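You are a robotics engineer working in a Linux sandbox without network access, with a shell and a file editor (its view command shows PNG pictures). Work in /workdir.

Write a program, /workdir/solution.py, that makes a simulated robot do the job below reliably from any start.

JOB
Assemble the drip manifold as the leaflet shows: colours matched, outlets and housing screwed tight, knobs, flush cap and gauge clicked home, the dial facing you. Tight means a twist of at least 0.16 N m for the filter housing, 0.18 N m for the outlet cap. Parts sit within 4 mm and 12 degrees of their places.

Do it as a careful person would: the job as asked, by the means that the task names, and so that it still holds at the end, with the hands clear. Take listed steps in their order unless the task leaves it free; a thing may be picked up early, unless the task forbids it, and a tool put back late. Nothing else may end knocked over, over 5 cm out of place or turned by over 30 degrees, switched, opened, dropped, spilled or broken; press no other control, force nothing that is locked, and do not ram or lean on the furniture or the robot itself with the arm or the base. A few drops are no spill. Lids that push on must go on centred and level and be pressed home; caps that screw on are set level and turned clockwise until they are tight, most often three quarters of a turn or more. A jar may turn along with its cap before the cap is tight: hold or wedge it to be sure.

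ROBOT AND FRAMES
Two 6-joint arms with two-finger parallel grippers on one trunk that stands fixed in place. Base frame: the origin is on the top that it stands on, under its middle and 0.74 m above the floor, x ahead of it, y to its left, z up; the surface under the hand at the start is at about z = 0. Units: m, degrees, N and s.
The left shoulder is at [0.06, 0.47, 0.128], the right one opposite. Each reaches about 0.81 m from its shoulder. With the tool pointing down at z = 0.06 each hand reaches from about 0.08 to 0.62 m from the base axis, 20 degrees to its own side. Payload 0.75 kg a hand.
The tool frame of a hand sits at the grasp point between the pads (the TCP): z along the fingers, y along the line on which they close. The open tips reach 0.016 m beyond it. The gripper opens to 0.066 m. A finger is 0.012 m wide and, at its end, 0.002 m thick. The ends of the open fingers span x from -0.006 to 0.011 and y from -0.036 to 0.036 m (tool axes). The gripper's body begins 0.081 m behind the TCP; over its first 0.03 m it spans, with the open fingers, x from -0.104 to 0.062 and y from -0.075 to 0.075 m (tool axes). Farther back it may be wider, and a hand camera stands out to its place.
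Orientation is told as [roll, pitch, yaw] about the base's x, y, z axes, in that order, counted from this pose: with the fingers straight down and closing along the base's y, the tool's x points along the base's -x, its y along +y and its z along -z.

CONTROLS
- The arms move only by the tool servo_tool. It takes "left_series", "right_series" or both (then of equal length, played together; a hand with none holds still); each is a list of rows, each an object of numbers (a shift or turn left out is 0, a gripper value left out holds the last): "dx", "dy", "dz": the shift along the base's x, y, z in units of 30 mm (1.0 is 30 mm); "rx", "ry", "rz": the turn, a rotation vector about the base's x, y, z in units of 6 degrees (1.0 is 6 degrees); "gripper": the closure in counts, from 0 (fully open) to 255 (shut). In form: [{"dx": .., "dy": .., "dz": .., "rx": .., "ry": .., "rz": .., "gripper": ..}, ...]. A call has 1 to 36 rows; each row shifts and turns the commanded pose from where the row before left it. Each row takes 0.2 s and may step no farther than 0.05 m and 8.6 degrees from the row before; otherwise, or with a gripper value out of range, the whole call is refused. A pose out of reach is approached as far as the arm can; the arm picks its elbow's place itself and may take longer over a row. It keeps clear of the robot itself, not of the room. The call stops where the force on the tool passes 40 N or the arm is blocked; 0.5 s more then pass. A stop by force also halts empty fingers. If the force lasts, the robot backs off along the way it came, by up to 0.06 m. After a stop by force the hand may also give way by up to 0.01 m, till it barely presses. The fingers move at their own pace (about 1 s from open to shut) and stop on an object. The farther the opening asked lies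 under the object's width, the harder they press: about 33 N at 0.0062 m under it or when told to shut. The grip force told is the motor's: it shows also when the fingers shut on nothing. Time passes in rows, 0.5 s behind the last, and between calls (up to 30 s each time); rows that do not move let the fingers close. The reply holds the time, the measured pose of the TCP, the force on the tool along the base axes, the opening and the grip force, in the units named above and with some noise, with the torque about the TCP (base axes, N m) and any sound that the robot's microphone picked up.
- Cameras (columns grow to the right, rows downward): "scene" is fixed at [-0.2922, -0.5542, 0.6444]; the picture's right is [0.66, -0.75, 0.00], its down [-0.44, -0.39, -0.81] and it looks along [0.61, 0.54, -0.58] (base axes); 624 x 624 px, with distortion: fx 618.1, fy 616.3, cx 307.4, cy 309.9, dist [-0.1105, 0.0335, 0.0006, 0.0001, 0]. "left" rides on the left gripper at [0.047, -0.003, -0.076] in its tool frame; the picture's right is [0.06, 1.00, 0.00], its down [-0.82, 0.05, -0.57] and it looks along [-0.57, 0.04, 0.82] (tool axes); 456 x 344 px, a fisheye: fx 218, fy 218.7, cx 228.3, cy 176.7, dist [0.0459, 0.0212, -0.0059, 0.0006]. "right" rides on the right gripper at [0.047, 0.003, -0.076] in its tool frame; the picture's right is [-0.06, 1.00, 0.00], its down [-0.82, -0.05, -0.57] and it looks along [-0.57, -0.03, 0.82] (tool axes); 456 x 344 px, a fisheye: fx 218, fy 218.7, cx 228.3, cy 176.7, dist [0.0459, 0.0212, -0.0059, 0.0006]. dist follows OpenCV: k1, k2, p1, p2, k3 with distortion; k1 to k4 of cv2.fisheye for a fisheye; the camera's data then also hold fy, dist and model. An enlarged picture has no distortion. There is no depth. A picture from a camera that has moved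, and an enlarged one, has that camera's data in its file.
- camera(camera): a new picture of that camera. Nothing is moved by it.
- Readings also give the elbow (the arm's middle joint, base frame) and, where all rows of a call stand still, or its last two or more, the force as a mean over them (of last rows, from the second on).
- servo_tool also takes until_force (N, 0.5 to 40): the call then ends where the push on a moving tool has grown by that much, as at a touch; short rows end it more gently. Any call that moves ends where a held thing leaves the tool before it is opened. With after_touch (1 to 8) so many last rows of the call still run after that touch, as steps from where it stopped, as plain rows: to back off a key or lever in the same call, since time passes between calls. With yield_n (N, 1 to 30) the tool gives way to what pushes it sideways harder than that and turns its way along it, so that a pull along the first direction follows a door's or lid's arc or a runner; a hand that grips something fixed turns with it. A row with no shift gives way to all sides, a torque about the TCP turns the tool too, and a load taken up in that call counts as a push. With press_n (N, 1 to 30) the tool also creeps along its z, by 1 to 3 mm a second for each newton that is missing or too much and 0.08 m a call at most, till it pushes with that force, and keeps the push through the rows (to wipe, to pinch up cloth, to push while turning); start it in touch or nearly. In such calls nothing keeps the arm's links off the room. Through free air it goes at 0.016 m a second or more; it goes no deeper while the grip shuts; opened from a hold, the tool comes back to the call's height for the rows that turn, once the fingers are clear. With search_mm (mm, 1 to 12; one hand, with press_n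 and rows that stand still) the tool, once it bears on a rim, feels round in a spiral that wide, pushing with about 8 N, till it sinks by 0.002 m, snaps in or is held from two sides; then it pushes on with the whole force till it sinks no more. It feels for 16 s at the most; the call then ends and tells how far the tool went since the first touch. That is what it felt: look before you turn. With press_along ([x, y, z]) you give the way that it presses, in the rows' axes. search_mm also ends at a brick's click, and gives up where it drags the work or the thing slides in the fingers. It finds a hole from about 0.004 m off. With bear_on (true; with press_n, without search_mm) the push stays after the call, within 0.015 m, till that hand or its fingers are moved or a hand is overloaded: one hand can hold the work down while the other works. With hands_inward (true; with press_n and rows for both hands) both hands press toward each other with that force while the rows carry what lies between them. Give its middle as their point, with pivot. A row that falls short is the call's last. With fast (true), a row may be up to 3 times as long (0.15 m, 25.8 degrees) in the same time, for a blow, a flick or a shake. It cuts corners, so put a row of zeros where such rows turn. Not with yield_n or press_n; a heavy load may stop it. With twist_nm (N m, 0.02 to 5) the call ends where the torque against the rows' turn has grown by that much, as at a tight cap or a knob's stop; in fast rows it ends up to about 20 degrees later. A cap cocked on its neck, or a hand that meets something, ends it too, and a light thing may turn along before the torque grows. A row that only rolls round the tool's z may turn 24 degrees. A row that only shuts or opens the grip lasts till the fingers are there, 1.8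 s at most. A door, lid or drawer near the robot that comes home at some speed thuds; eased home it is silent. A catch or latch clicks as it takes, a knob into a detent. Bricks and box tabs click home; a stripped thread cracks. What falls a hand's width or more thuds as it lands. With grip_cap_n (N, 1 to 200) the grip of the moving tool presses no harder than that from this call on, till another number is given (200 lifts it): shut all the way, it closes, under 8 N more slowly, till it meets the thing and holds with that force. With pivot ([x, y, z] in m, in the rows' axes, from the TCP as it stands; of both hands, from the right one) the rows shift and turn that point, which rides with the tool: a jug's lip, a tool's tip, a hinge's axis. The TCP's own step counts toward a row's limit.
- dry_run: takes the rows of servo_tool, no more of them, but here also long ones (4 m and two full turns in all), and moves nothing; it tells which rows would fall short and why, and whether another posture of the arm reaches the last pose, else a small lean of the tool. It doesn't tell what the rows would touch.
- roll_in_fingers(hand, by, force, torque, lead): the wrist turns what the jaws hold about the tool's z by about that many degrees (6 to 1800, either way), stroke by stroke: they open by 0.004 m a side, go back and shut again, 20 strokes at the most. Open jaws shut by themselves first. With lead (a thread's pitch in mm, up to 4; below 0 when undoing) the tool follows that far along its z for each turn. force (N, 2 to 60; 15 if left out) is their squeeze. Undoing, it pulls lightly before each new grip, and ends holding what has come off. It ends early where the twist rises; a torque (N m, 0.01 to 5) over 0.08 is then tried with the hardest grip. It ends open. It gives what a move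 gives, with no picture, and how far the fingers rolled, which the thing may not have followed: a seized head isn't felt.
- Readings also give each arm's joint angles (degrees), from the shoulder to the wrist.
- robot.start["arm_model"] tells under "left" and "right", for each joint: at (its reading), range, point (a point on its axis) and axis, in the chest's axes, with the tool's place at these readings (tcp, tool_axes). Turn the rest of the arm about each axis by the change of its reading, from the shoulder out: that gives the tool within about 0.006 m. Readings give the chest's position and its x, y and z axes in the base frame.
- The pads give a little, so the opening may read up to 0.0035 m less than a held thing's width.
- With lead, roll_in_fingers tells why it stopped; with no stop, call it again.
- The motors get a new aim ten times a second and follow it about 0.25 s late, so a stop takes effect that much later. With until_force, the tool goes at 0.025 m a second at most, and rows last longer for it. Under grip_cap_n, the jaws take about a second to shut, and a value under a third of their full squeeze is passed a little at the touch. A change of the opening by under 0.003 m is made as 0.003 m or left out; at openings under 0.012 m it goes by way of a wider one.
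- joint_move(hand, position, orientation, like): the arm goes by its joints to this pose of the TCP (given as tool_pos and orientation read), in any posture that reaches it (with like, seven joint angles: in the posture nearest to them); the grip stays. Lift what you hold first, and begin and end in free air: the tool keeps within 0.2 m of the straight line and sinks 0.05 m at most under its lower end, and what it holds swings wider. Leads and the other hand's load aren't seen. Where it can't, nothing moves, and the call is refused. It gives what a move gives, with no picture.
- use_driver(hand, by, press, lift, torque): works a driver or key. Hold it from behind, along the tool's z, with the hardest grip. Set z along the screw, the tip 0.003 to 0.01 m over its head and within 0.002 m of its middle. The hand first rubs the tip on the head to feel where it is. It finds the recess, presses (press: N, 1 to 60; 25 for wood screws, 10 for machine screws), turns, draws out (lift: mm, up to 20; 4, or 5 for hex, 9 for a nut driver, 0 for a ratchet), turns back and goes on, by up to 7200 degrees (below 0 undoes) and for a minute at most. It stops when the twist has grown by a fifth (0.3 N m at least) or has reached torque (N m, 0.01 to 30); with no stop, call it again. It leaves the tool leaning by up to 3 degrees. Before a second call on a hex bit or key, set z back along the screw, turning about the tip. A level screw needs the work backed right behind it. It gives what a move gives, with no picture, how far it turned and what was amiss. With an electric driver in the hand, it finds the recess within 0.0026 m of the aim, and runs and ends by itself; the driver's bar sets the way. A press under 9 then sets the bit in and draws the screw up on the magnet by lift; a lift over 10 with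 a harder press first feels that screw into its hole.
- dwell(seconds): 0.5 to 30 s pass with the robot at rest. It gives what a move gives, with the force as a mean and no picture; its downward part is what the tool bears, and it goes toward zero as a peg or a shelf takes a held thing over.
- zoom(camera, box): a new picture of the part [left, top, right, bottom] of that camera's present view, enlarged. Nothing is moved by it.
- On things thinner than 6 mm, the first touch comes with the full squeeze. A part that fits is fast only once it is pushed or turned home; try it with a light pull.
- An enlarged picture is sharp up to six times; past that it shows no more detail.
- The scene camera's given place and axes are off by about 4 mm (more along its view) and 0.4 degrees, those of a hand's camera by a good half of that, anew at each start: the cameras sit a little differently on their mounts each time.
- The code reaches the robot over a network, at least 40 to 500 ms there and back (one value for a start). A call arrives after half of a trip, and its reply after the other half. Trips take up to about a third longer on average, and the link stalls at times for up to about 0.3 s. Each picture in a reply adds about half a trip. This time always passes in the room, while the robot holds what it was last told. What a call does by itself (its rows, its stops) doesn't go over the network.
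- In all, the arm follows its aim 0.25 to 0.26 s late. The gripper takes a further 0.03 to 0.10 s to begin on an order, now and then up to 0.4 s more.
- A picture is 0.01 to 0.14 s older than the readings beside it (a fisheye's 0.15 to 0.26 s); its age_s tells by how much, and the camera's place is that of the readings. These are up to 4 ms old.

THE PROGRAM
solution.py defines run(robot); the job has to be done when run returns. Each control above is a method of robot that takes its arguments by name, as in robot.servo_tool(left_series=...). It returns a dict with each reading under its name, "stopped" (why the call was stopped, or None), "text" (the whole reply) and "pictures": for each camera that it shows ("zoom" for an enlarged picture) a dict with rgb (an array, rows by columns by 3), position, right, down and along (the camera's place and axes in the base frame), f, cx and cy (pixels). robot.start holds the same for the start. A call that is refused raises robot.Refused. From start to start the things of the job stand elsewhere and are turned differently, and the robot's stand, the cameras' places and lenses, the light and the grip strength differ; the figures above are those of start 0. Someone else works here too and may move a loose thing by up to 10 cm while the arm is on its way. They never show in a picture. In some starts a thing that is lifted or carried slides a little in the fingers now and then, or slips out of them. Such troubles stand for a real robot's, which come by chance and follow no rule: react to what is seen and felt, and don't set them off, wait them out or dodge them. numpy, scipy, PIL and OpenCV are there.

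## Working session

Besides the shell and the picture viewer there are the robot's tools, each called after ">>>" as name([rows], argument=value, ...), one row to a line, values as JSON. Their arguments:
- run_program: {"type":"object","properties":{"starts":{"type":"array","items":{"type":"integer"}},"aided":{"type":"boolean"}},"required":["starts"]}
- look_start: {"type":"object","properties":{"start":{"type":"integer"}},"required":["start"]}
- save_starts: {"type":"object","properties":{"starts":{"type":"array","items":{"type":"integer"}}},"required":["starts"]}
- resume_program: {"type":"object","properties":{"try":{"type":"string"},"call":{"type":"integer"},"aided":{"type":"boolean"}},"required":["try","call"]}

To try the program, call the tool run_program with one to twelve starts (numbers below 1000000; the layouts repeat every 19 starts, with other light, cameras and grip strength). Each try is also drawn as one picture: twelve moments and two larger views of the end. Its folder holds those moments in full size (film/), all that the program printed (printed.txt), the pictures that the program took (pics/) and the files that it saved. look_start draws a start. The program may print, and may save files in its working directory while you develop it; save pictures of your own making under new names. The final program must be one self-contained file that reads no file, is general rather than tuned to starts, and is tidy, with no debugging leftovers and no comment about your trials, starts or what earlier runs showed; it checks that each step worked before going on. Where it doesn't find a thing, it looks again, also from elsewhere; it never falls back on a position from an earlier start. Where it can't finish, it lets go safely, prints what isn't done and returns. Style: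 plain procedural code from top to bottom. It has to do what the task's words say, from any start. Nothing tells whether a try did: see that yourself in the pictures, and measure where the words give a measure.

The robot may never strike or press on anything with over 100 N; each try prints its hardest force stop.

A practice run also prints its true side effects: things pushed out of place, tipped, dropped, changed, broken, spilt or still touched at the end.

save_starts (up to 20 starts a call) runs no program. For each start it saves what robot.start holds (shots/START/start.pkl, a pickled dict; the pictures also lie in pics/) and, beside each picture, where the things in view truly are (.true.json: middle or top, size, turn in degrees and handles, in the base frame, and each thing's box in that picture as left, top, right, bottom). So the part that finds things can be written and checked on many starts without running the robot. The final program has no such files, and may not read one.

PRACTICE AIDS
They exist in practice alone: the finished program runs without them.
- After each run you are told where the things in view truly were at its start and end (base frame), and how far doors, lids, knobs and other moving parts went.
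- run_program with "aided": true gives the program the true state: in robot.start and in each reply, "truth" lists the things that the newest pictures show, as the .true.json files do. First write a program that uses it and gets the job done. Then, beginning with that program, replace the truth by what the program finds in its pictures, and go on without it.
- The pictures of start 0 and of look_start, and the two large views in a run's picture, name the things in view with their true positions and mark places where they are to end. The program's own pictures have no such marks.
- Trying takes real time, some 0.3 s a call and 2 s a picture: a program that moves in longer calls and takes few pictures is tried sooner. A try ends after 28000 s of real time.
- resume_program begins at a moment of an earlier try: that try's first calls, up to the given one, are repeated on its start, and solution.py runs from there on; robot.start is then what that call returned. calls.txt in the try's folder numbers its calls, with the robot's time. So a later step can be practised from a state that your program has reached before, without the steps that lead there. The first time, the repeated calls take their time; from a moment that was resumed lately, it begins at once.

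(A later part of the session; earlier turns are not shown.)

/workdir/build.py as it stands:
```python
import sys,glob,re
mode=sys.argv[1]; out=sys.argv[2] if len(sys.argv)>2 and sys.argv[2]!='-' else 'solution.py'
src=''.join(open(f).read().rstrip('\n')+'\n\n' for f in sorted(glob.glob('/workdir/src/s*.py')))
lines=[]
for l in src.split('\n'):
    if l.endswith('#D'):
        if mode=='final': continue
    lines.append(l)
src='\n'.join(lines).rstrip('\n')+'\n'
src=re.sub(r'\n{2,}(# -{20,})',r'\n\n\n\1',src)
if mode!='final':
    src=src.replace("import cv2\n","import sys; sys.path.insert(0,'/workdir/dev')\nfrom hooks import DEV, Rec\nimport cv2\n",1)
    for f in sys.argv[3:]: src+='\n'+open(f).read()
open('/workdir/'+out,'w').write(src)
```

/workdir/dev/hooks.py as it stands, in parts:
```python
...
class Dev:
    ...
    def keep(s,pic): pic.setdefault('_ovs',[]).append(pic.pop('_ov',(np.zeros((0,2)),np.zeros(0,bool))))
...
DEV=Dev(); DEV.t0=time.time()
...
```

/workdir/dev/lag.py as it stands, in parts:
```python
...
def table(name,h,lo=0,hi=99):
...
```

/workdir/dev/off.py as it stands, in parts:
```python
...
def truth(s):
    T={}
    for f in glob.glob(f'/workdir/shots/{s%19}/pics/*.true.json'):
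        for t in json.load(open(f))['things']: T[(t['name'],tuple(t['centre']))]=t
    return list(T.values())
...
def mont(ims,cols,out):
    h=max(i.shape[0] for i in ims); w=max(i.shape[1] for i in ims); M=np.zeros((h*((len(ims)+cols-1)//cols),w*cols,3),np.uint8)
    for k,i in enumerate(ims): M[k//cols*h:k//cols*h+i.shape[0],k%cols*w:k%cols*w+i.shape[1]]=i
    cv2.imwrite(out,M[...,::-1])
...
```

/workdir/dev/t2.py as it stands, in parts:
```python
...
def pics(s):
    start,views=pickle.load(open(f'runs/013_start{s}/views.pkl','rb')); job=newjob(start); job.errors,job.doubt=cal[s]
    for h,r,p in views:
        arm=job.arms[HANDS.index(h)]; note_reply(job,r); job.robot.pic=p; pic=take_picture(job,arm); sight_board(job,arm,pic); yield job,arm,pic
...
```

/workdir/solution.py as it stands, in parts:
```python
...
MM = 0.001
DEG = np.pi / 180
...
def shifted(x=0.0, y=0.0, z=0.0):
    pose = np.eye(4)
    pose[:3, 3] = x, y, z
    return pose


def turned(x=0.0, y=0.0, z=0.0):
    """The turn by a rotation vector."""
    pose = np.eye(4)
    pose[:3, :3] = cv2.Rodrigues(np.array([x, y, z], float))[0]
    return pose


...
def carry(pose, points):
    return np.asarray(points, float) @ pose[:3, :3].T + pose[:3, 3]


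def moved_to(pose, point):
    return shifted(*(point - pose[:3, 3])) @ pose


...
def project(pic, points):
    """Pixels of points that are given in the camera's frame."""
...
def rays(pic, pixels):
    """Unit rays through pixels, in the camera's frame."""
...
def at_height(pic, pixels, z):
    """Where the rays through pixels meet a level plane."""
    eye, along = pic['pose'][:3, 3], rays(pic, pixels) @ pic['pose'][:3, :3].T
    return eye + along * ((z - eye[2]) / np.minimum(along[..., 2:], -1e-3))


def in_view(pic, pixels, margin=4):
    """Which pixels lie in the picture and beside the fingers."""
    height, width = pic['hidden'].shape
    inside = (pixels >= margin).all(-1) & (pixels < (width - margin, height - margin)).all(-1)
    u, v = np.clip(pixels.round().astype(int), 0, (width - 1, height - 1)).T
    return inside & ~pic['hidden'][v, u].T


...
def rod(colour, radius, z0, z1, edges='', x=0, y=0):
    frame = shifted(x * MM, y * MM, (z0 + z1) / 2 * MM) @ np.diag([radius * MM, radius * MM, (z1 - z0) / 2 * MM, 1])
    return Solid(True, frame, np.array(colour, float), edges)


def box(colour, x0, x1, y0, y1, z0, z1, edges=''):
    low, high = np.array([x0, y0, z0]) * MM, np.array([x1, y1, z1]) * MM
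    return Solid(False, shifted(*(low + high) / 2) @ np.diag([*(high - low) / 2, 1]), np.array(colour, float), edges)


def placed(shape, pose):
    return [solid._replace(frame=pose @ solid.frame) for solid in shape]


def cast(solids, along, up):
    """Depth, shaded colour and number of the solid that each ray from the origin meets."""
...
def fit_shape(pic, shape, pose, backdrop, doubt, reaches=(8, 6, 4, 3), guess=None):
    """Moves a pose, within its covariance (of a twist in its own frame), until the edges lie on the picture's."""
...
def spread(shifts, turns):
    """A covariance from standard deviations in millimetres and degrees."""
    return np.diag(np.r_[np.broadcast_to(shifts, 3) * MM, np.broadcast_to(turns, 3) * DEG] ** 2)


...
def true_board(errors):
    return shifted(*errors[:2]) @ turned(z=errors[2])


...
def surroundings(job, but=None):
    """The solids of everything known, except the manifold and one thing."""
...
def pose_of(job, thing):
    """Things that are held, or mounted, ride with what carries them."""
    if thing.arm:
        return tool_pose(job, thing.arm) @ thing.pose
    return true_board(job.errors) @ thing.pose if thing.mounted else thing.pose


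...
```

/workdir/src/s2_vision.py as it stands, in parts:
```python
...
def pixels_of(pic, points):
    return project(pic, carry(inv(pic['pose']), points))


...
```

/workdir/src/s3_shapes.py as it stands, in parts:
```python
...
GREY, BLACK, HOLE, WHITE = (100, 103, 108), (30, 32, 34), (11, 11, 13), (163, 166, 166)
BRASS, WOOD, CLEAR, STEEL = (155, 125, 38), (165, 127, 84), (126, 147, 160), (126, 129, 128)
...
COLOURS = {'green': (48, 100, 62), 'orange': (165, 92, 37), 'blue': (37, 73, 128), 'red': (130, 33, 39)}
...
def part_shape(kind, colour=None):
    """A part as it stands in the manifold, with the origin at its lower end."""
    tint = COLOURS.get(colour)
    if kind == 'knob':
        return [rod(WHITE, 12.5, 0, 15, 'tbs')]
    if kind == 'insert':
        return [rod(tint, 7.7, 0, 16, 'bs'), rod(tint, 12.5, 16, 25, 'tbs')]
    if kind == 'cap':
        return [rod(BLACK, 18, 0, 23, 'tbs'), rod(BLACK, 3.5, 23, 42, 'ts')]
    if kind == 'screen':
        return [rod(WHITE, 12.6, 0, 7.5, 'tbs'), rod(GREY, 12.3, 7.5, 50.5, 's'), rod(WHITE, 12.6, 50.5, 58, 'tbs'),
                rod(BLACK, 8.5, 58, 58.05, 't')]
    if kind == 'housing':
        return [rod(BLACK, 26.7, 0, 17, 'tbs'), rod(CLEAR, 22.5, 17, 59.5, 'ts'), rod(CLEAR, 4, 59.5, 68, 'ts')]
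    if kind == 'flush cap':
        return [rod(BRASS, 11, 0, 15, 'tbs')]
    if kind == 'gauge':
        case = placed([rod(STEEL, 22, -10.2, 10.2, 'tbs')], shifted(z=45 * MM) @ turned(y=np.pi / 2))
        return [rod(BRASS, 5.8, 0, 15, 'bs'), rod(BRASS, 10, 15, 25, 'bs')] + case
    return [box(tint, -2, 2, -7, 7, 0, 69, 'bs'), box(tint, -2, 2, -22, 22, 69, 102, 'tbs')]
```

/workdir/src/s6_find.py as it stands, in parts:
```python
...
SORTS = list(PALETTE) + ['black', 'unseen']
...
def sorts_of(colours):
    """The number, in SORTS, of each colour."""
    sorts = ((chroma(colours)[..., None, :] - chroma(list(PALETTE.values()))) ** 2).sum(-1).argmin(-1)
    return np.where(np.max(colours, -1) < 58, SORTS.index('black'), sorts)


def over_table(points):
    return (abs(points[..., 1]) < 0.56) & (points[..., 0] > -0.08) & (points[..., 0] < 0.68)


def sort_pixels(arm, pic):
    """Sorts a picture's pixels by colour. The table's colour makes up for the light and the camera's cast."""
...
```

View /workdir/tmp/a.png

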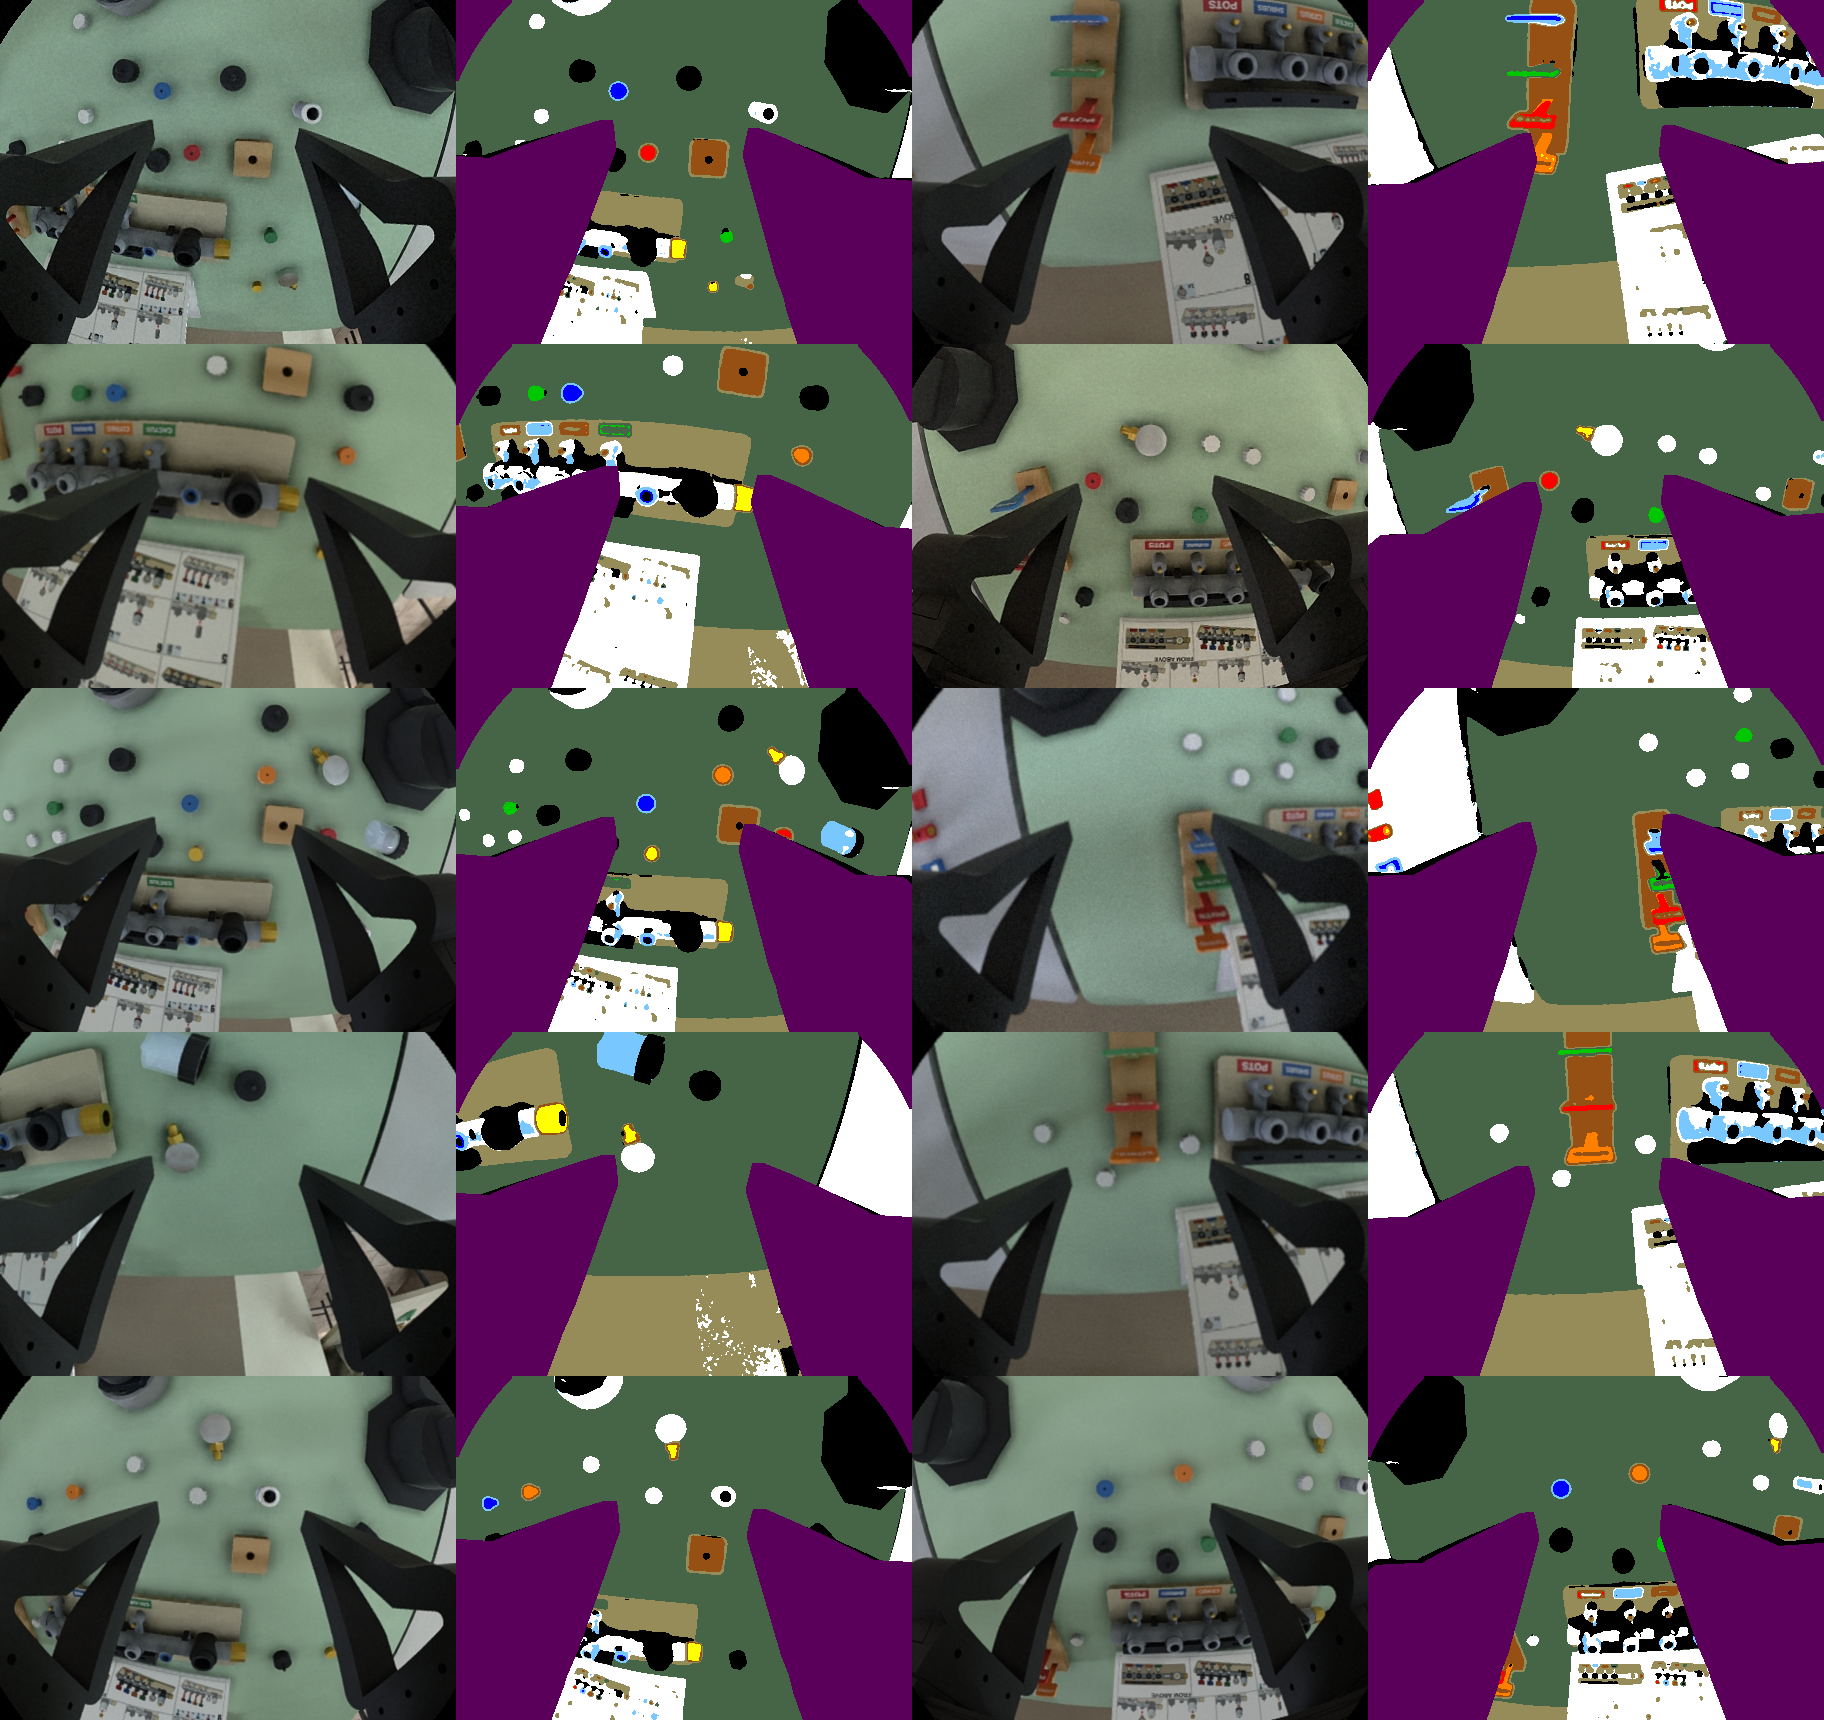

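```bash
cd /workdir; cat > dev/t4.py <<'E'
from t2 import *
def top(pic,z,x0,x1,y0,y1,res):
    X,Y=np.meshgrid(np.arange(x1,x0,-res),np.arange(y1,y0,-res),indexing='ij'); uv=pixels_of(pic,np.dstack([X,Y,0*X+z])).astype(np.float32)
    im=cv2.remap(pic['rgb'],uv[...,0],uv[...,1],cv2.INTER_CUBIC)
    for x in np.arange(np.ceil(x0*20)/20,x1,.05): r=int(round((x1-x)/res)); im[min(r,len(im)-1),::4]=255; cv2.putText(im,f'{x:.2f}',(0,r),0,.35,(255,255,0))
    for y in np.arange(np.ceil(y0*20)/20,y1,.05): c=int(round((y1-y)/res)); im[::4,min(c,im.shape[1]-1)]=255; cv2.putText(im,f'{y:.2f}',(c,10),0,.3,(255,255,0))
    return im
ims=[]
for s in (1,9,13):
    L=[p for j,a,p in pics(s)]
    ims+=[top(L[0],0,.4,.8,-.15,.3,.001),top(L[10],0,.4,.8,-.45,0,.001),top(L[1],.018,-.05,.35,-.05,.4,.001),top(L[10],.025,.25,.65,-.55,-.1,.001)]
mont(ims,4,'tmp/a.png')
E
python dev/t4.py
```

```text
(no output)
```

View /workdir/tmp/a.png

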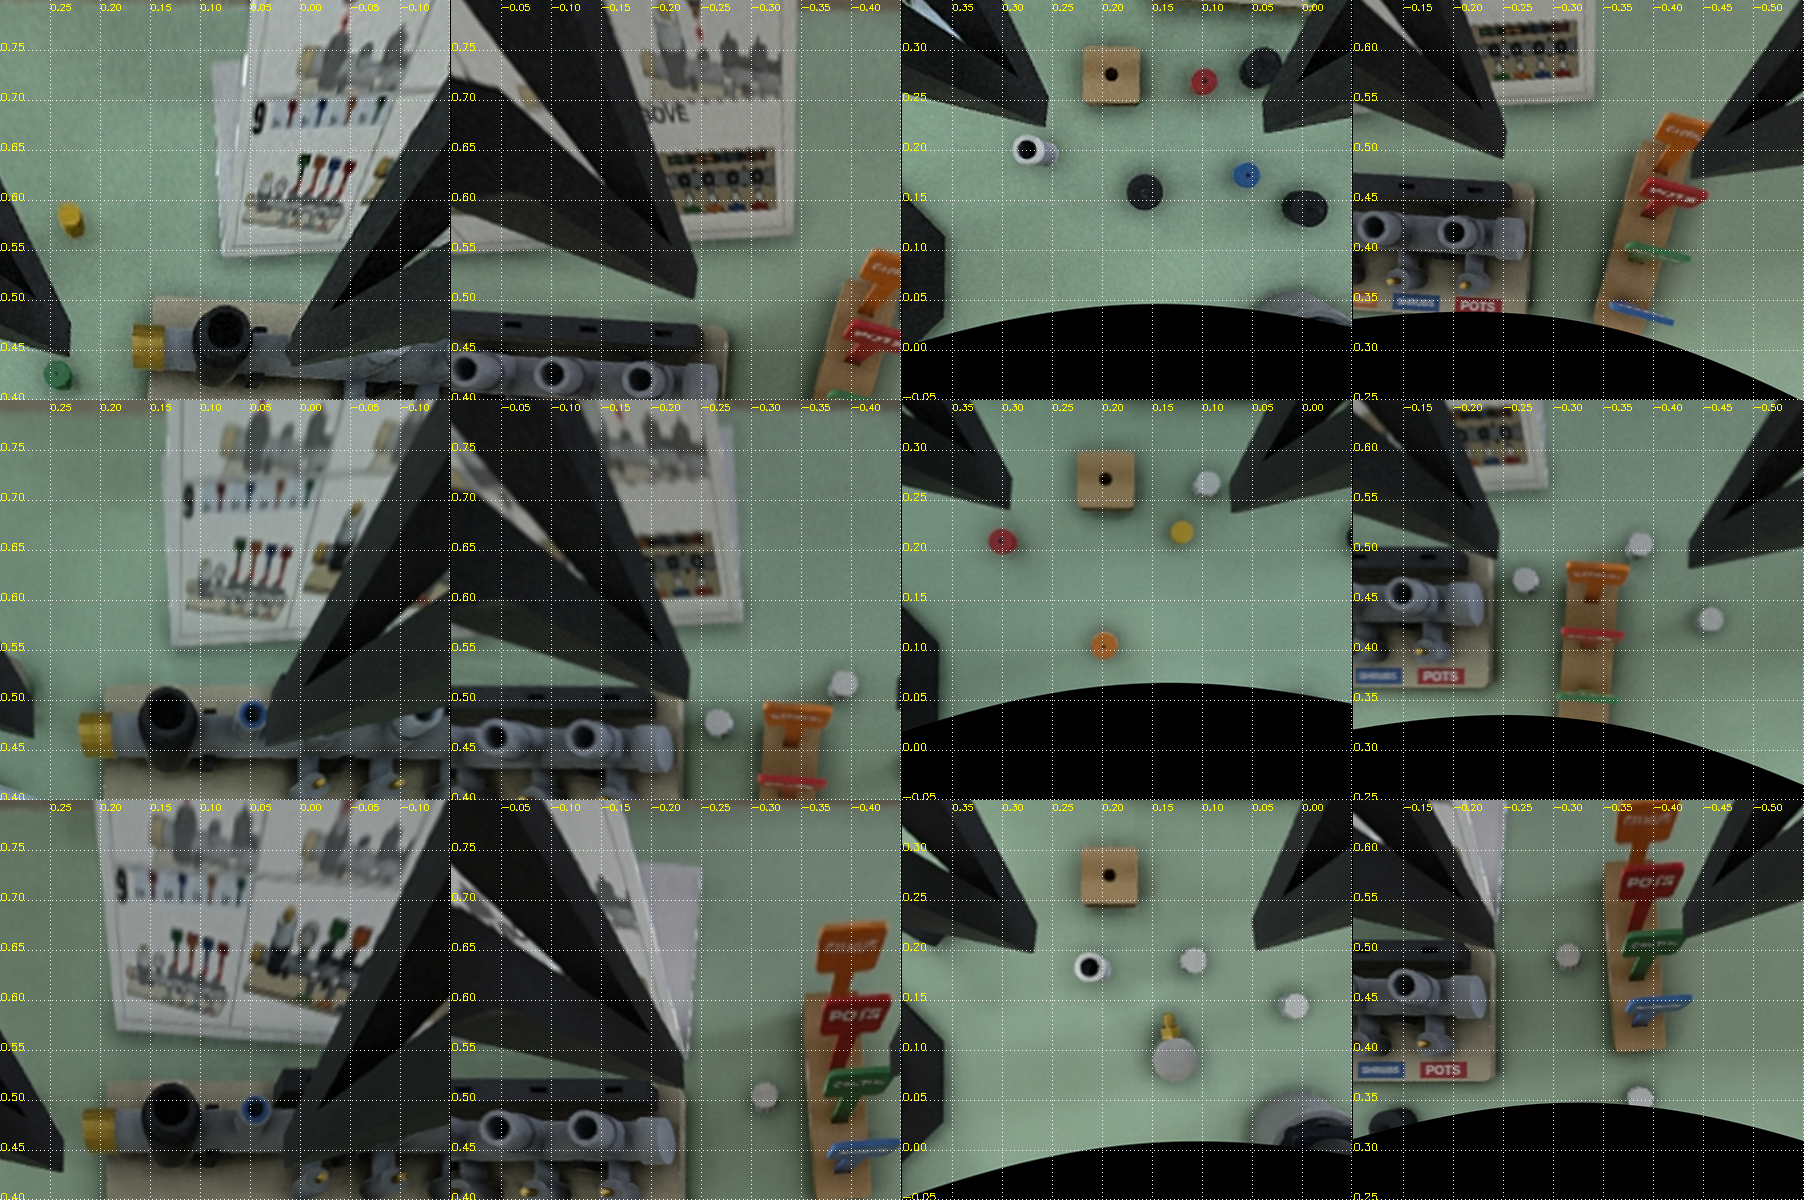

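```bash
cd /workdir; python - <<'E'
s=open('src/s3_shapes.py').read()
s=s.replace('''    return [box(tint, -2, 2, -7, 7, 0, 69, 'bs')''','''    if kind == 'stand':
        return [box(WOOD, -28, 28, -28, 28, 0, 18, 't'), rod(BLACK, 6.6, 18, 18.05, 't')]
    if kind == 'rack':
        return [box(WOOD, -93, 93, -25, 25, 0, 28, 't')]
    if kind == 'leaflet':
        return placed([box(WHITE, 0, 4, -210, 210, 0, 297, 'tbs')], turned(y=25 * DEG))
    return [box(tint, -2, 2, -7, 7, 0, 69, 'bs')''')
open('src/s3_shapes.py','w').write(s)
E
cat >> src/s6_find.py <<'E'

AKIN = np.eye(len(SORTS))
for one, other in (('white', 'clear'), ('white', 'board'), ('brass', 'wood'), ('orange', 'wood'), ('blue', 'clear'),
                   ('green', 'black'), ('blue', 'black'), ('red', 'black'), ('clear', 'white'), ('wood', 'board')):
    AKIN[SORTS.index(one), SORTS.index(other)] = 0.5
CUBE = np.array([(x, y, z) for x in (-1, 1) for y in (-1, 1) for z in (-1, 1)])


def likeness(pic, shape, pose, backdrop=()):
    """How well the sorted pixels agree with a shape at a pose, and how much of the shape is in view."""
    to_camera = inv(pic['pose'])
    solids = placed(shape, to_camera @ pose)
    corners = np.vstack([carry(solid.frame, CUBE) for solid in solids])
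    if corners[:, 2].min() < 0.01:
        corners = corners[corners[:, 2] > 0.01]
    if len(corners) < 4:
        return 0.0, 0.0
    corners = np.clip(project(pic, corners), -150, 600)
    low, size = corners.min(0), np.ptp(corners, axis=0) + 1
    low, size = low - 0.12 * size.min(), size + 0.24 * size.min()
    pixels = low + size * np.indices((36, 36)).reshape(2, -1).T / 35
    _, _, which = cast(solids + placed(backdrop, to_camera), rays(pic, pixels), to_camera[:3, 2])
    inside, seen = (which >= 0) & (which < len(shape)), in_view(pic, pixels, 0) & (which < len(shape))
    if (inside & seen).sum() < 10:
        return 0.0, 0.0
    u, v = pixels[seen].astype(int).T
    found, wanted = pic['sorts'][v, u], sorts_of([solid.colour for solid in shape])
    agreeing = AKIN[wanted[which[seen]], found][inside[seen]].sum()
    stray = np.isin(found[~inside[seen]], wanted).sum()
    return agreeing / ((inside & seen).sum() + stray), (inside & seen).sum() / inside.sum()


def climb(score, pose, stride, turn, rounds):
    """Slides and turns a pose on the table, in ever smaller steps, while its score rises."""
    best = score(pose)
    for _ in range(rounds):
        for x, y, yaw in ((1, 0, 0), (-1, 0, 0), (0, 1, 0), (0, -1, 0), (0, 0, 1), (0, 0, -1))[:6 if turn else 4]:
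            while True:
                tried = moved_to(turned(z=yaw * turn) @ pose, pose[:3, 3] + (x * stride, y * stride, 0))
                value = score(tried)
                if value <= best:
                    break
                best, pose = value, tried
        stride, turn = stride * 0.6, turn * 0.6
    return best, pose


def resting(shape, pose):
    """The pose, raised or lowered until the shape just touches the table."""
    lows = [solid.frame[2, 3] - abs(solid.frame[2, 2]) - (norm if solid.round else np.sum)(abs(solid.frame[2, :2]))
            for solid in placed(shape, pose)]
    return shifted(z=-min(lows)) @ pose


# For each kind of thing: the colours that it is sought by, and the tilts in which it can rest (degrees).
KINDS = {'knob': (['white'], (0, 90)), 'insert': (list(COLOURS), (0, 75, 180)), 'cap': (['black'], (0, 90)),
         'screen': (['white', 'clear'], (0, 90)), 'housing': (['clear', 'white'], (0, 96)),
         'flush cap': (['brass'], (0, 90)), 'gauge': (['brass'], (-90,)), 'marker': (list(COLOURS), (90,)),
         'stand': (['wood'], (0,)), 'rack': (['wood'], (0,))}
ROUND = ('knob', 'insert', 'cap', 'screen', 'housing', 'flush cap')


def new_thing(kind, colour, pose):
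    return SimpleNamespace(kind=kind, colour=colour, shape=part_shape(kind, colour), pose=pose, arm=None, mounted=False,
                           likeness=1.0, grain=0.0)


def guesses_for(pic, sort, pixel, area):
    """Things, in each way that they can rest, whose parts of that colour would show as this patch."""
    for kind, (sought_by, tilts) in KINDS.items():
        if sort not in sought_by:
            continue
        colour = sort if sort in COLOURS else None
        shape = part_shape(kind, colour)
        own = [solid for solid in shape if SORTS[sorts_of(solid.colour)] in sought_by]
        sizes = np.array([np.sort(norm(solid.frame[:3, :3], axis=0))[1:].prod() * 4 for solid in own])
        middle = np.average([solid.frame[:3, 3] for solid in own], axis=0, weights=sizes)
        for tilt in tilts:
            for yaw in [0] if kind in ROUND and tilt in (0, 180) else np.arange(0, 360, 30):
                pose = resting(shape, turned(z=yaw * DEG) @ turned(y=tilt * DEG))
                spot = at_height(pic, pixel, carry(pose, middle)[2])
                if 0.12 < area * (norm(spot - pic['pose'][:3, 3]) / pic['f']) ** 2 / sizes.sum() < 2.6:
                    yield new_thing(kind, colour, shifted(*spot - carry(pose, middle)) @ pose)


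def is_upright(pose):
    return pose[2, 2] > 0.9


def refine(job, pic, thing, shift=3.0):
    """Lays a resting thing's edges on the picture's."""
    axes = np.kron(np.eye(2), thing.pose[:3, :3])
    spins = thing.kind in ROUND and abs(thing.pose[2, 2]) > 0.9
    doubt = axes.T @ spread((shift, shift, 0.5), (0.3, 0.3, 0.01 if spins else 6)) @ axes
    reach = np.clip(shift * MM * pic['f'] / norm(thing.pose[:3, 3] - pic['pose'][:3, 3]), 3, 12)
    backdrop = surroundings(job, thing) + placed(job.manifold, true_board(job.errors))
    fit = fit_shape(pic, thing.shape, thing.pose, backdrop, doubt, (reach, reach, max(reach / 2, 3), 3))
    DEV.keep(pic)  #D
    if fit.match > 0.3:
        thing.pose = fit.pose
    return fit


def scan(job, arm, pic):
    """Brings the list of loose things up to date with a picture."""
    sorts, eye = sort_pixels(arm, pic).copy(), pic['pose'][:3, 3]
    fixed = placed(job.manifold, true_board(job.errors)) + job.fixtures
    fixed += [solid for thing in job.things if not is_loose(thing) for solid in placed(thing.shape, pose_of(job, thing))]
    grid = np.indices(sorts.shape)[::-1, ::3, ::3]
    pixels = grid.reshape(2, -1).T
    covered = (cast(placed(fixed, inv(pic['pose'])), rays(pic, pixels), np.zeros(3))[2] >= 0)
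    covered |= ~over_table(at_height(pic, pixels, 0))
    covered = cv2.dilate(covered.reshape(grid.shape[1:]).astype(np.uint8), np.ones((3, 3), np.uint8))
    sorts[cv2.resize(covered, sorts.shape[::-1], interpolation=cv2.INTER_NEAREST) > 0] = SORTS.index('unseen')
    pic = dict(pic, sorts=sorts, hidden=sorts == SORTS.index('unseen'), _ovs=pic.setdefault('_ovs', []))
    found = []
    for sort in ('wood', 'brass', 'black', 'white', 'clear', *COLOURS):
        mask = cv2.morphologyEx((sorts == SORTS.index(sort)).astype(np.uint8), cv2.MORPH_OPEN, np.ones((3, 3), np.uint8))
        _, _, stats, centres = cv2.connectedComponentsWithStats(mask)
        for area, centre in zip(stats[1:, cv2.CC_STAT_AREA], centres[1:]):
            guesses = list(guesses_for(pic, sort, centre, area))
            guesses.sort(key=lambda guess: -likeness(pic, guess.shape, guess.pose)[0])
            best = {}
            for guess in guesses:
                best.setdefault((guess.kind, round(guess.pose[2, 2], 1)), guess)
            for guess in list(best.values())[:3]:
                spins = guess.kind in ROUND and abs(guess.pose[2, 2]) > 0.9
                guess.likeness, guess.pose = climb(lambda pose: likeness(pic, guess.shape, pose)[0], guess.pose, 3 * MM,
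                                                   0 if spins else 10 * DEG, 2)
                guess.grain = norm(guess.pose[:3, 3] - eye) / pic['f']
                if guess.likeness > 0.45 and likeness(pic, guess.shape, guess.pose)[1] > 0.8:
                    found.append(guess)
    return found


def is_loose(thing):
    return not (thing.arm or thing.mounted)

E
python build.py dev solution.py; cat > dev/t5.py <<'E'
from t2 import *
N={'filter screen':'screen','flow insert':'insert','filter housing':'housing','pressure gauge':'gauge','outlet cap':'cap','valve knob':'knob','flush cap':'flush cap'}
for s in (1,9):
    tr=[t for t in truth(s) if t['name'] in N]
    for k,(job,arm,pic) in enumerate(pics(s)):
        if k not in(1,2,3,8,9,10): continue
        job.fixtures=[]; t0=time.time(); F=scan(job,arm,pic); print('pic',s,k,round(time.time()-t0,1))
        G={}
        for f in F: 
            c=carry(f.pose,[0,0,.01]); key=next((g for g in G if norm(np.array(g)-c[:2])<.03),tuple(c[:2])); G.setdefault(key,[]).append(f)
        for g,L in G.items():
            t=min(tr,key=lambda t:norm(np.array(t['centre'][:2])-g)); d=norm(np.array(t['centre'][:2])-g)
            print('   ',np.round(g,2),N[t['name']] if d<.04 else '?','|',' '.join(f'{f.kind}/{f.colour or ""}/{np.arccos(f.pose[2,2])/DEG:.0f}={f.likeness:.2f}' for f in sorted(L,key=lambda f:-f.likeness)[:4]))
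E
python dev/t5.py
```

```text
pic 1 1 1.2
    [0.28 0.19] ? | stand//0=0.92
    [0.57 0.23] flush cap | flush cap//90=0.81 flush cap//0=0.73
    [ 0.14 -0.  ] ? | cap//0=0.87 cap//90=0.86
    [0.16 0.16] cap | cap//0=0.93 cap//90=0.73
    [ 0.27 -0.3 ] ? | cap//0=0.85 cap//90=0.81
    [0.04 0.03] ? | screen//90=0.77
    [ 0.05 -0.09] ? | knob//0=0.85 knob//90=0.84
    [0.2  0.26] screen | screen//0=0.89 knob//90=0.72 screen//90=0.48
    [ 0.21 -0.09] ? | knob//90=0.86 knob//0=0.85
    [0.54 0.3 ] gauge | knob//90=0.65 knob//0=0.54
    [ 0.63 -0.11] ? | knob//90=0.64 screen//90=0.54
    [0.43 0.24] insert | insert/green/75=0.76 insert/green/0=0.75 insert/green/180=0.73
    [0.18 0.05] insert | insert/blue/180=0.91 insert/blue/0=0.90 insert/blue/75=0.80
    [0.27 0.1 ] insert | insert/red/180=0.76 insert/red/0=0.72 insert/red/75=0.66
pic 1 2 0.8
    [0.28 0.19] ? | stand//0=0.93
    [0.57 0.23] flush cap | flush cap//90=0.81 flush cap//0=0.75
    [0.16 0.16] cap | cap//0=0.93 cap//90=0.87
    [0.29 0.05] cap | cap//90=0.91 cap//0=0.89
    [0.36 0.35] ? | housing//96=0.94 cap//90=0.51 cap//0=0.49
    [0.2  0.26] screen | screen//0=0.87 knob//90=0.71 screen//90=0.54
    [0.54 0.28] gauge | knob//0=0.66 knob//90=0.66 screen//90=0.46
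    [0.32 0.35] housing | housing//0=0.60
    [0.42 0.23] insert | insert/green/75=0.88 insert/green/0=0.84 insert/green/180=0.82
    [0.51 0.39] insert | insert/orange/0=0.80 insert/orange/180=0.78 insert/orange/75=0.78
    [0.18 0.06] insert | insert/blue/0=0.88 insert/blue/75=0.86 insert/blue/180=0.80
    [0.27 0.1 ] insert | insert/red/0=0.75 insert/red/75=0.73 insert/red/180=0.70
pic 1 3 0.5
    [0.57 0.23] flush cap | flush cap//90=0.86 flush cap//0=0.86
    [0.54 0.27] gauge | knob//90=0.58 screen//90=0.57 knob//0=0.56
    [0.42 0.23] insert | insert/green/180=0.91 insert/green/0=0.88 insert/green/75=0.77
    [0.51 0.39] insert | insert/orange/180=0.87 insert/orange/75=0.85 insert/orange/0=0.85
pic 1 8 1.7
    [0.28 0.19] ? | stand//0=0.82
    [ 0.14 -0.  ] ? | cap//0=0.90 cap//90=0.82
    [0.16 0.15] cap | cap//0=0.84 cap//90=0.82
    [ 0.04 -0.02] ? | screen//90=0.81
    [ 0.05 -0.09] ? | knob//0=0.91 knob//90=0.85
    [ 0.21 -0.09] ? | knob//0=0.92 knob//90=0.79
    [ 0.26 -0.15] knob | knob//0=0.88 knob//90=0.83
    [ 0.63 -0.09] ? | knob//90=0.51 knob//90=0.47 screen//90=0.47
    [ 0.63 -0.14] ? | knob//90=0.50
    [ 0.64 -0.27] ? | knob//90=0.48
    [ 0.51 -0.42] ? | insert/orange/75=0.68 insert/orange/0=0.65 insert/orange/180=0.61 insert/red/75=0.61
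    [ 0.57 -0.46] ? | insert/orange/75=0.60 insert/orange/0=0.50
    [ 0.58 -0.5 ] ? | insert/orange/0=0.47
    [0.18 0.06] insert | insert/blue/0=0.85 insert/blue/180=0.85 insert/blue/75=0.83
    [0.27 0.1 ] insert | insert/red/75=0.63 insert/red/180=0.61 insert/red/0=0.60
pic 1 9 1.3
    [ 0.35 -0.37] ? | insert/blue/75=0.65 stand//0=0.63 insert/blue/75=0.60 insert/blue/0=0.56
    [ 0.26 -0.31] ? | cap//0=0.88 cap//90=0.76
    [0.28 0.04] cap | cap//0=0.87 cap//90=0.85
    [ 0.21 -0.09] ? | knob//90=0.93 knob//0=0.90
    [ 0.22 -0.41] ? | knob//0=0.90 knob//90=0.80
    [ 0.26 -0.15] knob | knob//0=0.89 knob//90=0.89
    [ 0.57 -0.3 ] ? | screen//90=0.65
    [ 0.62 -0.21] ? | knob//0=0.63 knob//90=0.57
    [ 0.44 -0.39] ? | insert/green/75=0.48 insert/green/0=0.46
    [ 0.53 -0.42] ? | insert/orange/75=0.71 insert/orange/0=0.61
    [ 0.49 -0.42] ? | insert/red/75=0.66 insert/red/0=0.55 marker/orange/90=0.54 insert/red/180=0.49
    [ 0.63 -0.43] ? | marker/orange/90=0.46
pic 1 10 0.7
    [ 0.4  -0.38] ? | rack//0=0.69 stand//0=0.56
    [ 0.61 -0.27] ? | knob//90=0.47 knob//90=0.46
    [ 0.46 -0.4 ] ? | marker/orange/90=0.62 insert/red/75=0.54
    [ 0.49 -0.41] ? | insert/orange/75=0.67 insert/orange/0=0.64
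    [ 0.52 -0.43] ? | insert/orange/0=0.60 insert/orange/180=0.58 insert/orange/75=0.57
pic 9 1 0.7
    [0.27 0.2 ] ? | stand//0=0.94
    [0.22 0.12] flush cap | flush cap//90=0.85 flush cap//0=0.84
    [0.48 0.28] gauge | flush cap//90=0.66 flush cap//0=0.53
    [ 0.17 -0.2 ] ? | cap//90=0.85 cap//0=0.85
    [ 0.22 -0.07] cap | cap//90=0.87 cap//0=0.87
    [0.4  0.32] ? | housing//96=0.87 cap//90=0.52 cap//0=0.52
    [0.27 0.1 ] knob | knob//0=0.87 knob//90=0.86
    [0.52 0.29] gauge | knob//90=0.63 knob//0=0.62
    [0.37 0.28] housing | housing//0=0.50
    [0.1 0.2] insert | insert/orange/180=0.90 insert/orange/0=0.85 insert/orange/75=0.75
    [0.21 0.31] insert | insert/red/180=0.75 insert/red/0=0.70 insert/red/75=0.66
pic 9 2 0.6
    [0.27 0.2 ] ? | stand//0=0.94
    [0.22 0.12] flush cap | flush cap//90=0.90 flush cap//0=0.83
    [0.48 0.28] gauge | flush cap//90=0.68 gauge//90=0.65 flush cap//0=0.58
    [0.15 0.48] ? | cap//90=0.58
    [0.4 0.3] housing | cap//0=0.63 cap//90=0.63
    [0.42 0.37] cap | cap//0=0.87 cap//90=0.81
    [0.27 0.09] knob | knob//90=0.89 knob//0=0.89
    [0.26 0.03] screen | screen//0=0.84 screen//90=0.79 knob//90=0.58
    [0.52 0.29] gauge | knob//0=0.67 knob//90=0.65 screen//90=0.58
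    [0.2  0.29] insert | insert/red/180=0.80 insert/red/0=0.76 insert/red/75=0.68
pic 9 3 0.3
    [0.48 0.28] gauge | flush cap//90=0.72 gauge//90=0.72 flush cap//0=0.64
    [0.4 0.3] housing | housing//96=0.86 cap//0=0.67 housing//0=0.63 cap//90=0.62
    [0.42 0.37] cap | cap//0=0.91 cap//90=0.77
    [0.51 0.26] gauge | screen//90=0.62
    [0.52 0.3 ] gauge | knob//0=0.60 knob//90=0.59
pic 9 8 1.3
    [0.27 0.2 ] ? | stand//0=0.88
    [ 0.36 -0.33] ? | stand//0=0.56
    [0.22 0.12] flush cap | flush cap//90=0.85 flush cap//0=0.71
    [ 0.17 -0.19] ? | cap//0=0.85 cap//90=0.73
    [ 0.25 -0.26] ? | cap//0=0.91 cap//90=0.81
    [ 0.39 -0.35] ? | cap//90=0.47 cap//0=0.46
    [ 0.03 -0.03] ? | screen//90=0.64 screen//0=0.53
    [ 0.47 -0.27] ? | knob//90=0.70 knob//0=0.67
    [ 0.63 -0.04] ? | knob//90=0.49
    [ 0.43 -0.37] ? | insert/red/0=0.48 insert/green/180=0.48
    [0.1  0.21] insert | insert/orange/0=0.78 insert/orange/180=0.77 insert/orange/75=0.77
    [ 0.54 -0.37] ? | insert/orange/75=0.66 insert/orange/0=0.61
    [ 0.5  -0.35] ? | insert/red/75=0.60 marker/orange/90=0.55
    [ 0.62 -0.43] ? | marker/orange/90=0.48
    [ 0.55 -0.41] ? | insert/orange/0=0.52
pic 9 9 1.3
    [ 0.3  -0.33] ? | stand//0=0.52
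    [ 0.36 -0.33] ? | stand//0=0.59 rack//0=0.51 insert/green/75=0.46
    [ 0.44 -0.33] ? | insert/red/75=0.65 marker/orange/90=0.62 insert/red/0=0.54 insert/red/180=0.51
    [ 0.17 -0.19] ? | cap//0=0.84 cap//90=0.82
    [ 0.22 -0.08] cap | cap//0=0.83 cap//90=0.81
    [ 0.25 -0.26] ? | cap//0=0.87 cap//90=0.82
    [0.26 0.07] knob | knob//0=0.70 knob//90=0.67
    [ 0.43 -0.46] ? | knob//90=0.88 knob//0=0.85
    [ 0.47 -0.27] ? | knob//90=0.85 knob//0=0.80
    [ 0.51 -0.39] ? | knob//90=0.86 knob//0=0.83
    [ 0.59 -0.27] ? | screen//90=0.63
    [ 0.27 -0.02] insert | insert/green/75=0.79 insert/green/0=0.79 insert/green/180=0.71
    [ 0.52 -0.33] ? | insert/orange/0=0.63 insert/orange/180=0.51
    [ 0.21 -0.34] insert | insert/blue/180=0.91 insert/blue/0=0.90 insert/blue/75=0.78
pic 9 10 0.8
    [ 0.36 -0.33] ? | stand//0=0.64
    [ 0.39 -0.33] ? | stand//0=0.80
    [ 0.44 -0.34] ? | stand//0=0.59 rack//0=0.57
    [ 0.43 -0.46] ? | knob//90=0.87 knob//0=0.83
    [ 0.47 -0.27] ? | knob//0=0.88 knob//90=0.87
    [ 0.51 -0.39] ? | knob//90=0.88 knob//0=0.84
    [0.57 0.02] ? | screen//90=0.70
    [ 0.58 -0.28] ? | screen//90=0.68 screen//0=0.48
    [ 0.48 -0.34] ? | insert/orange/75=0.59 insert/orange/0=0.55 insert/orange/180=0.53
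```

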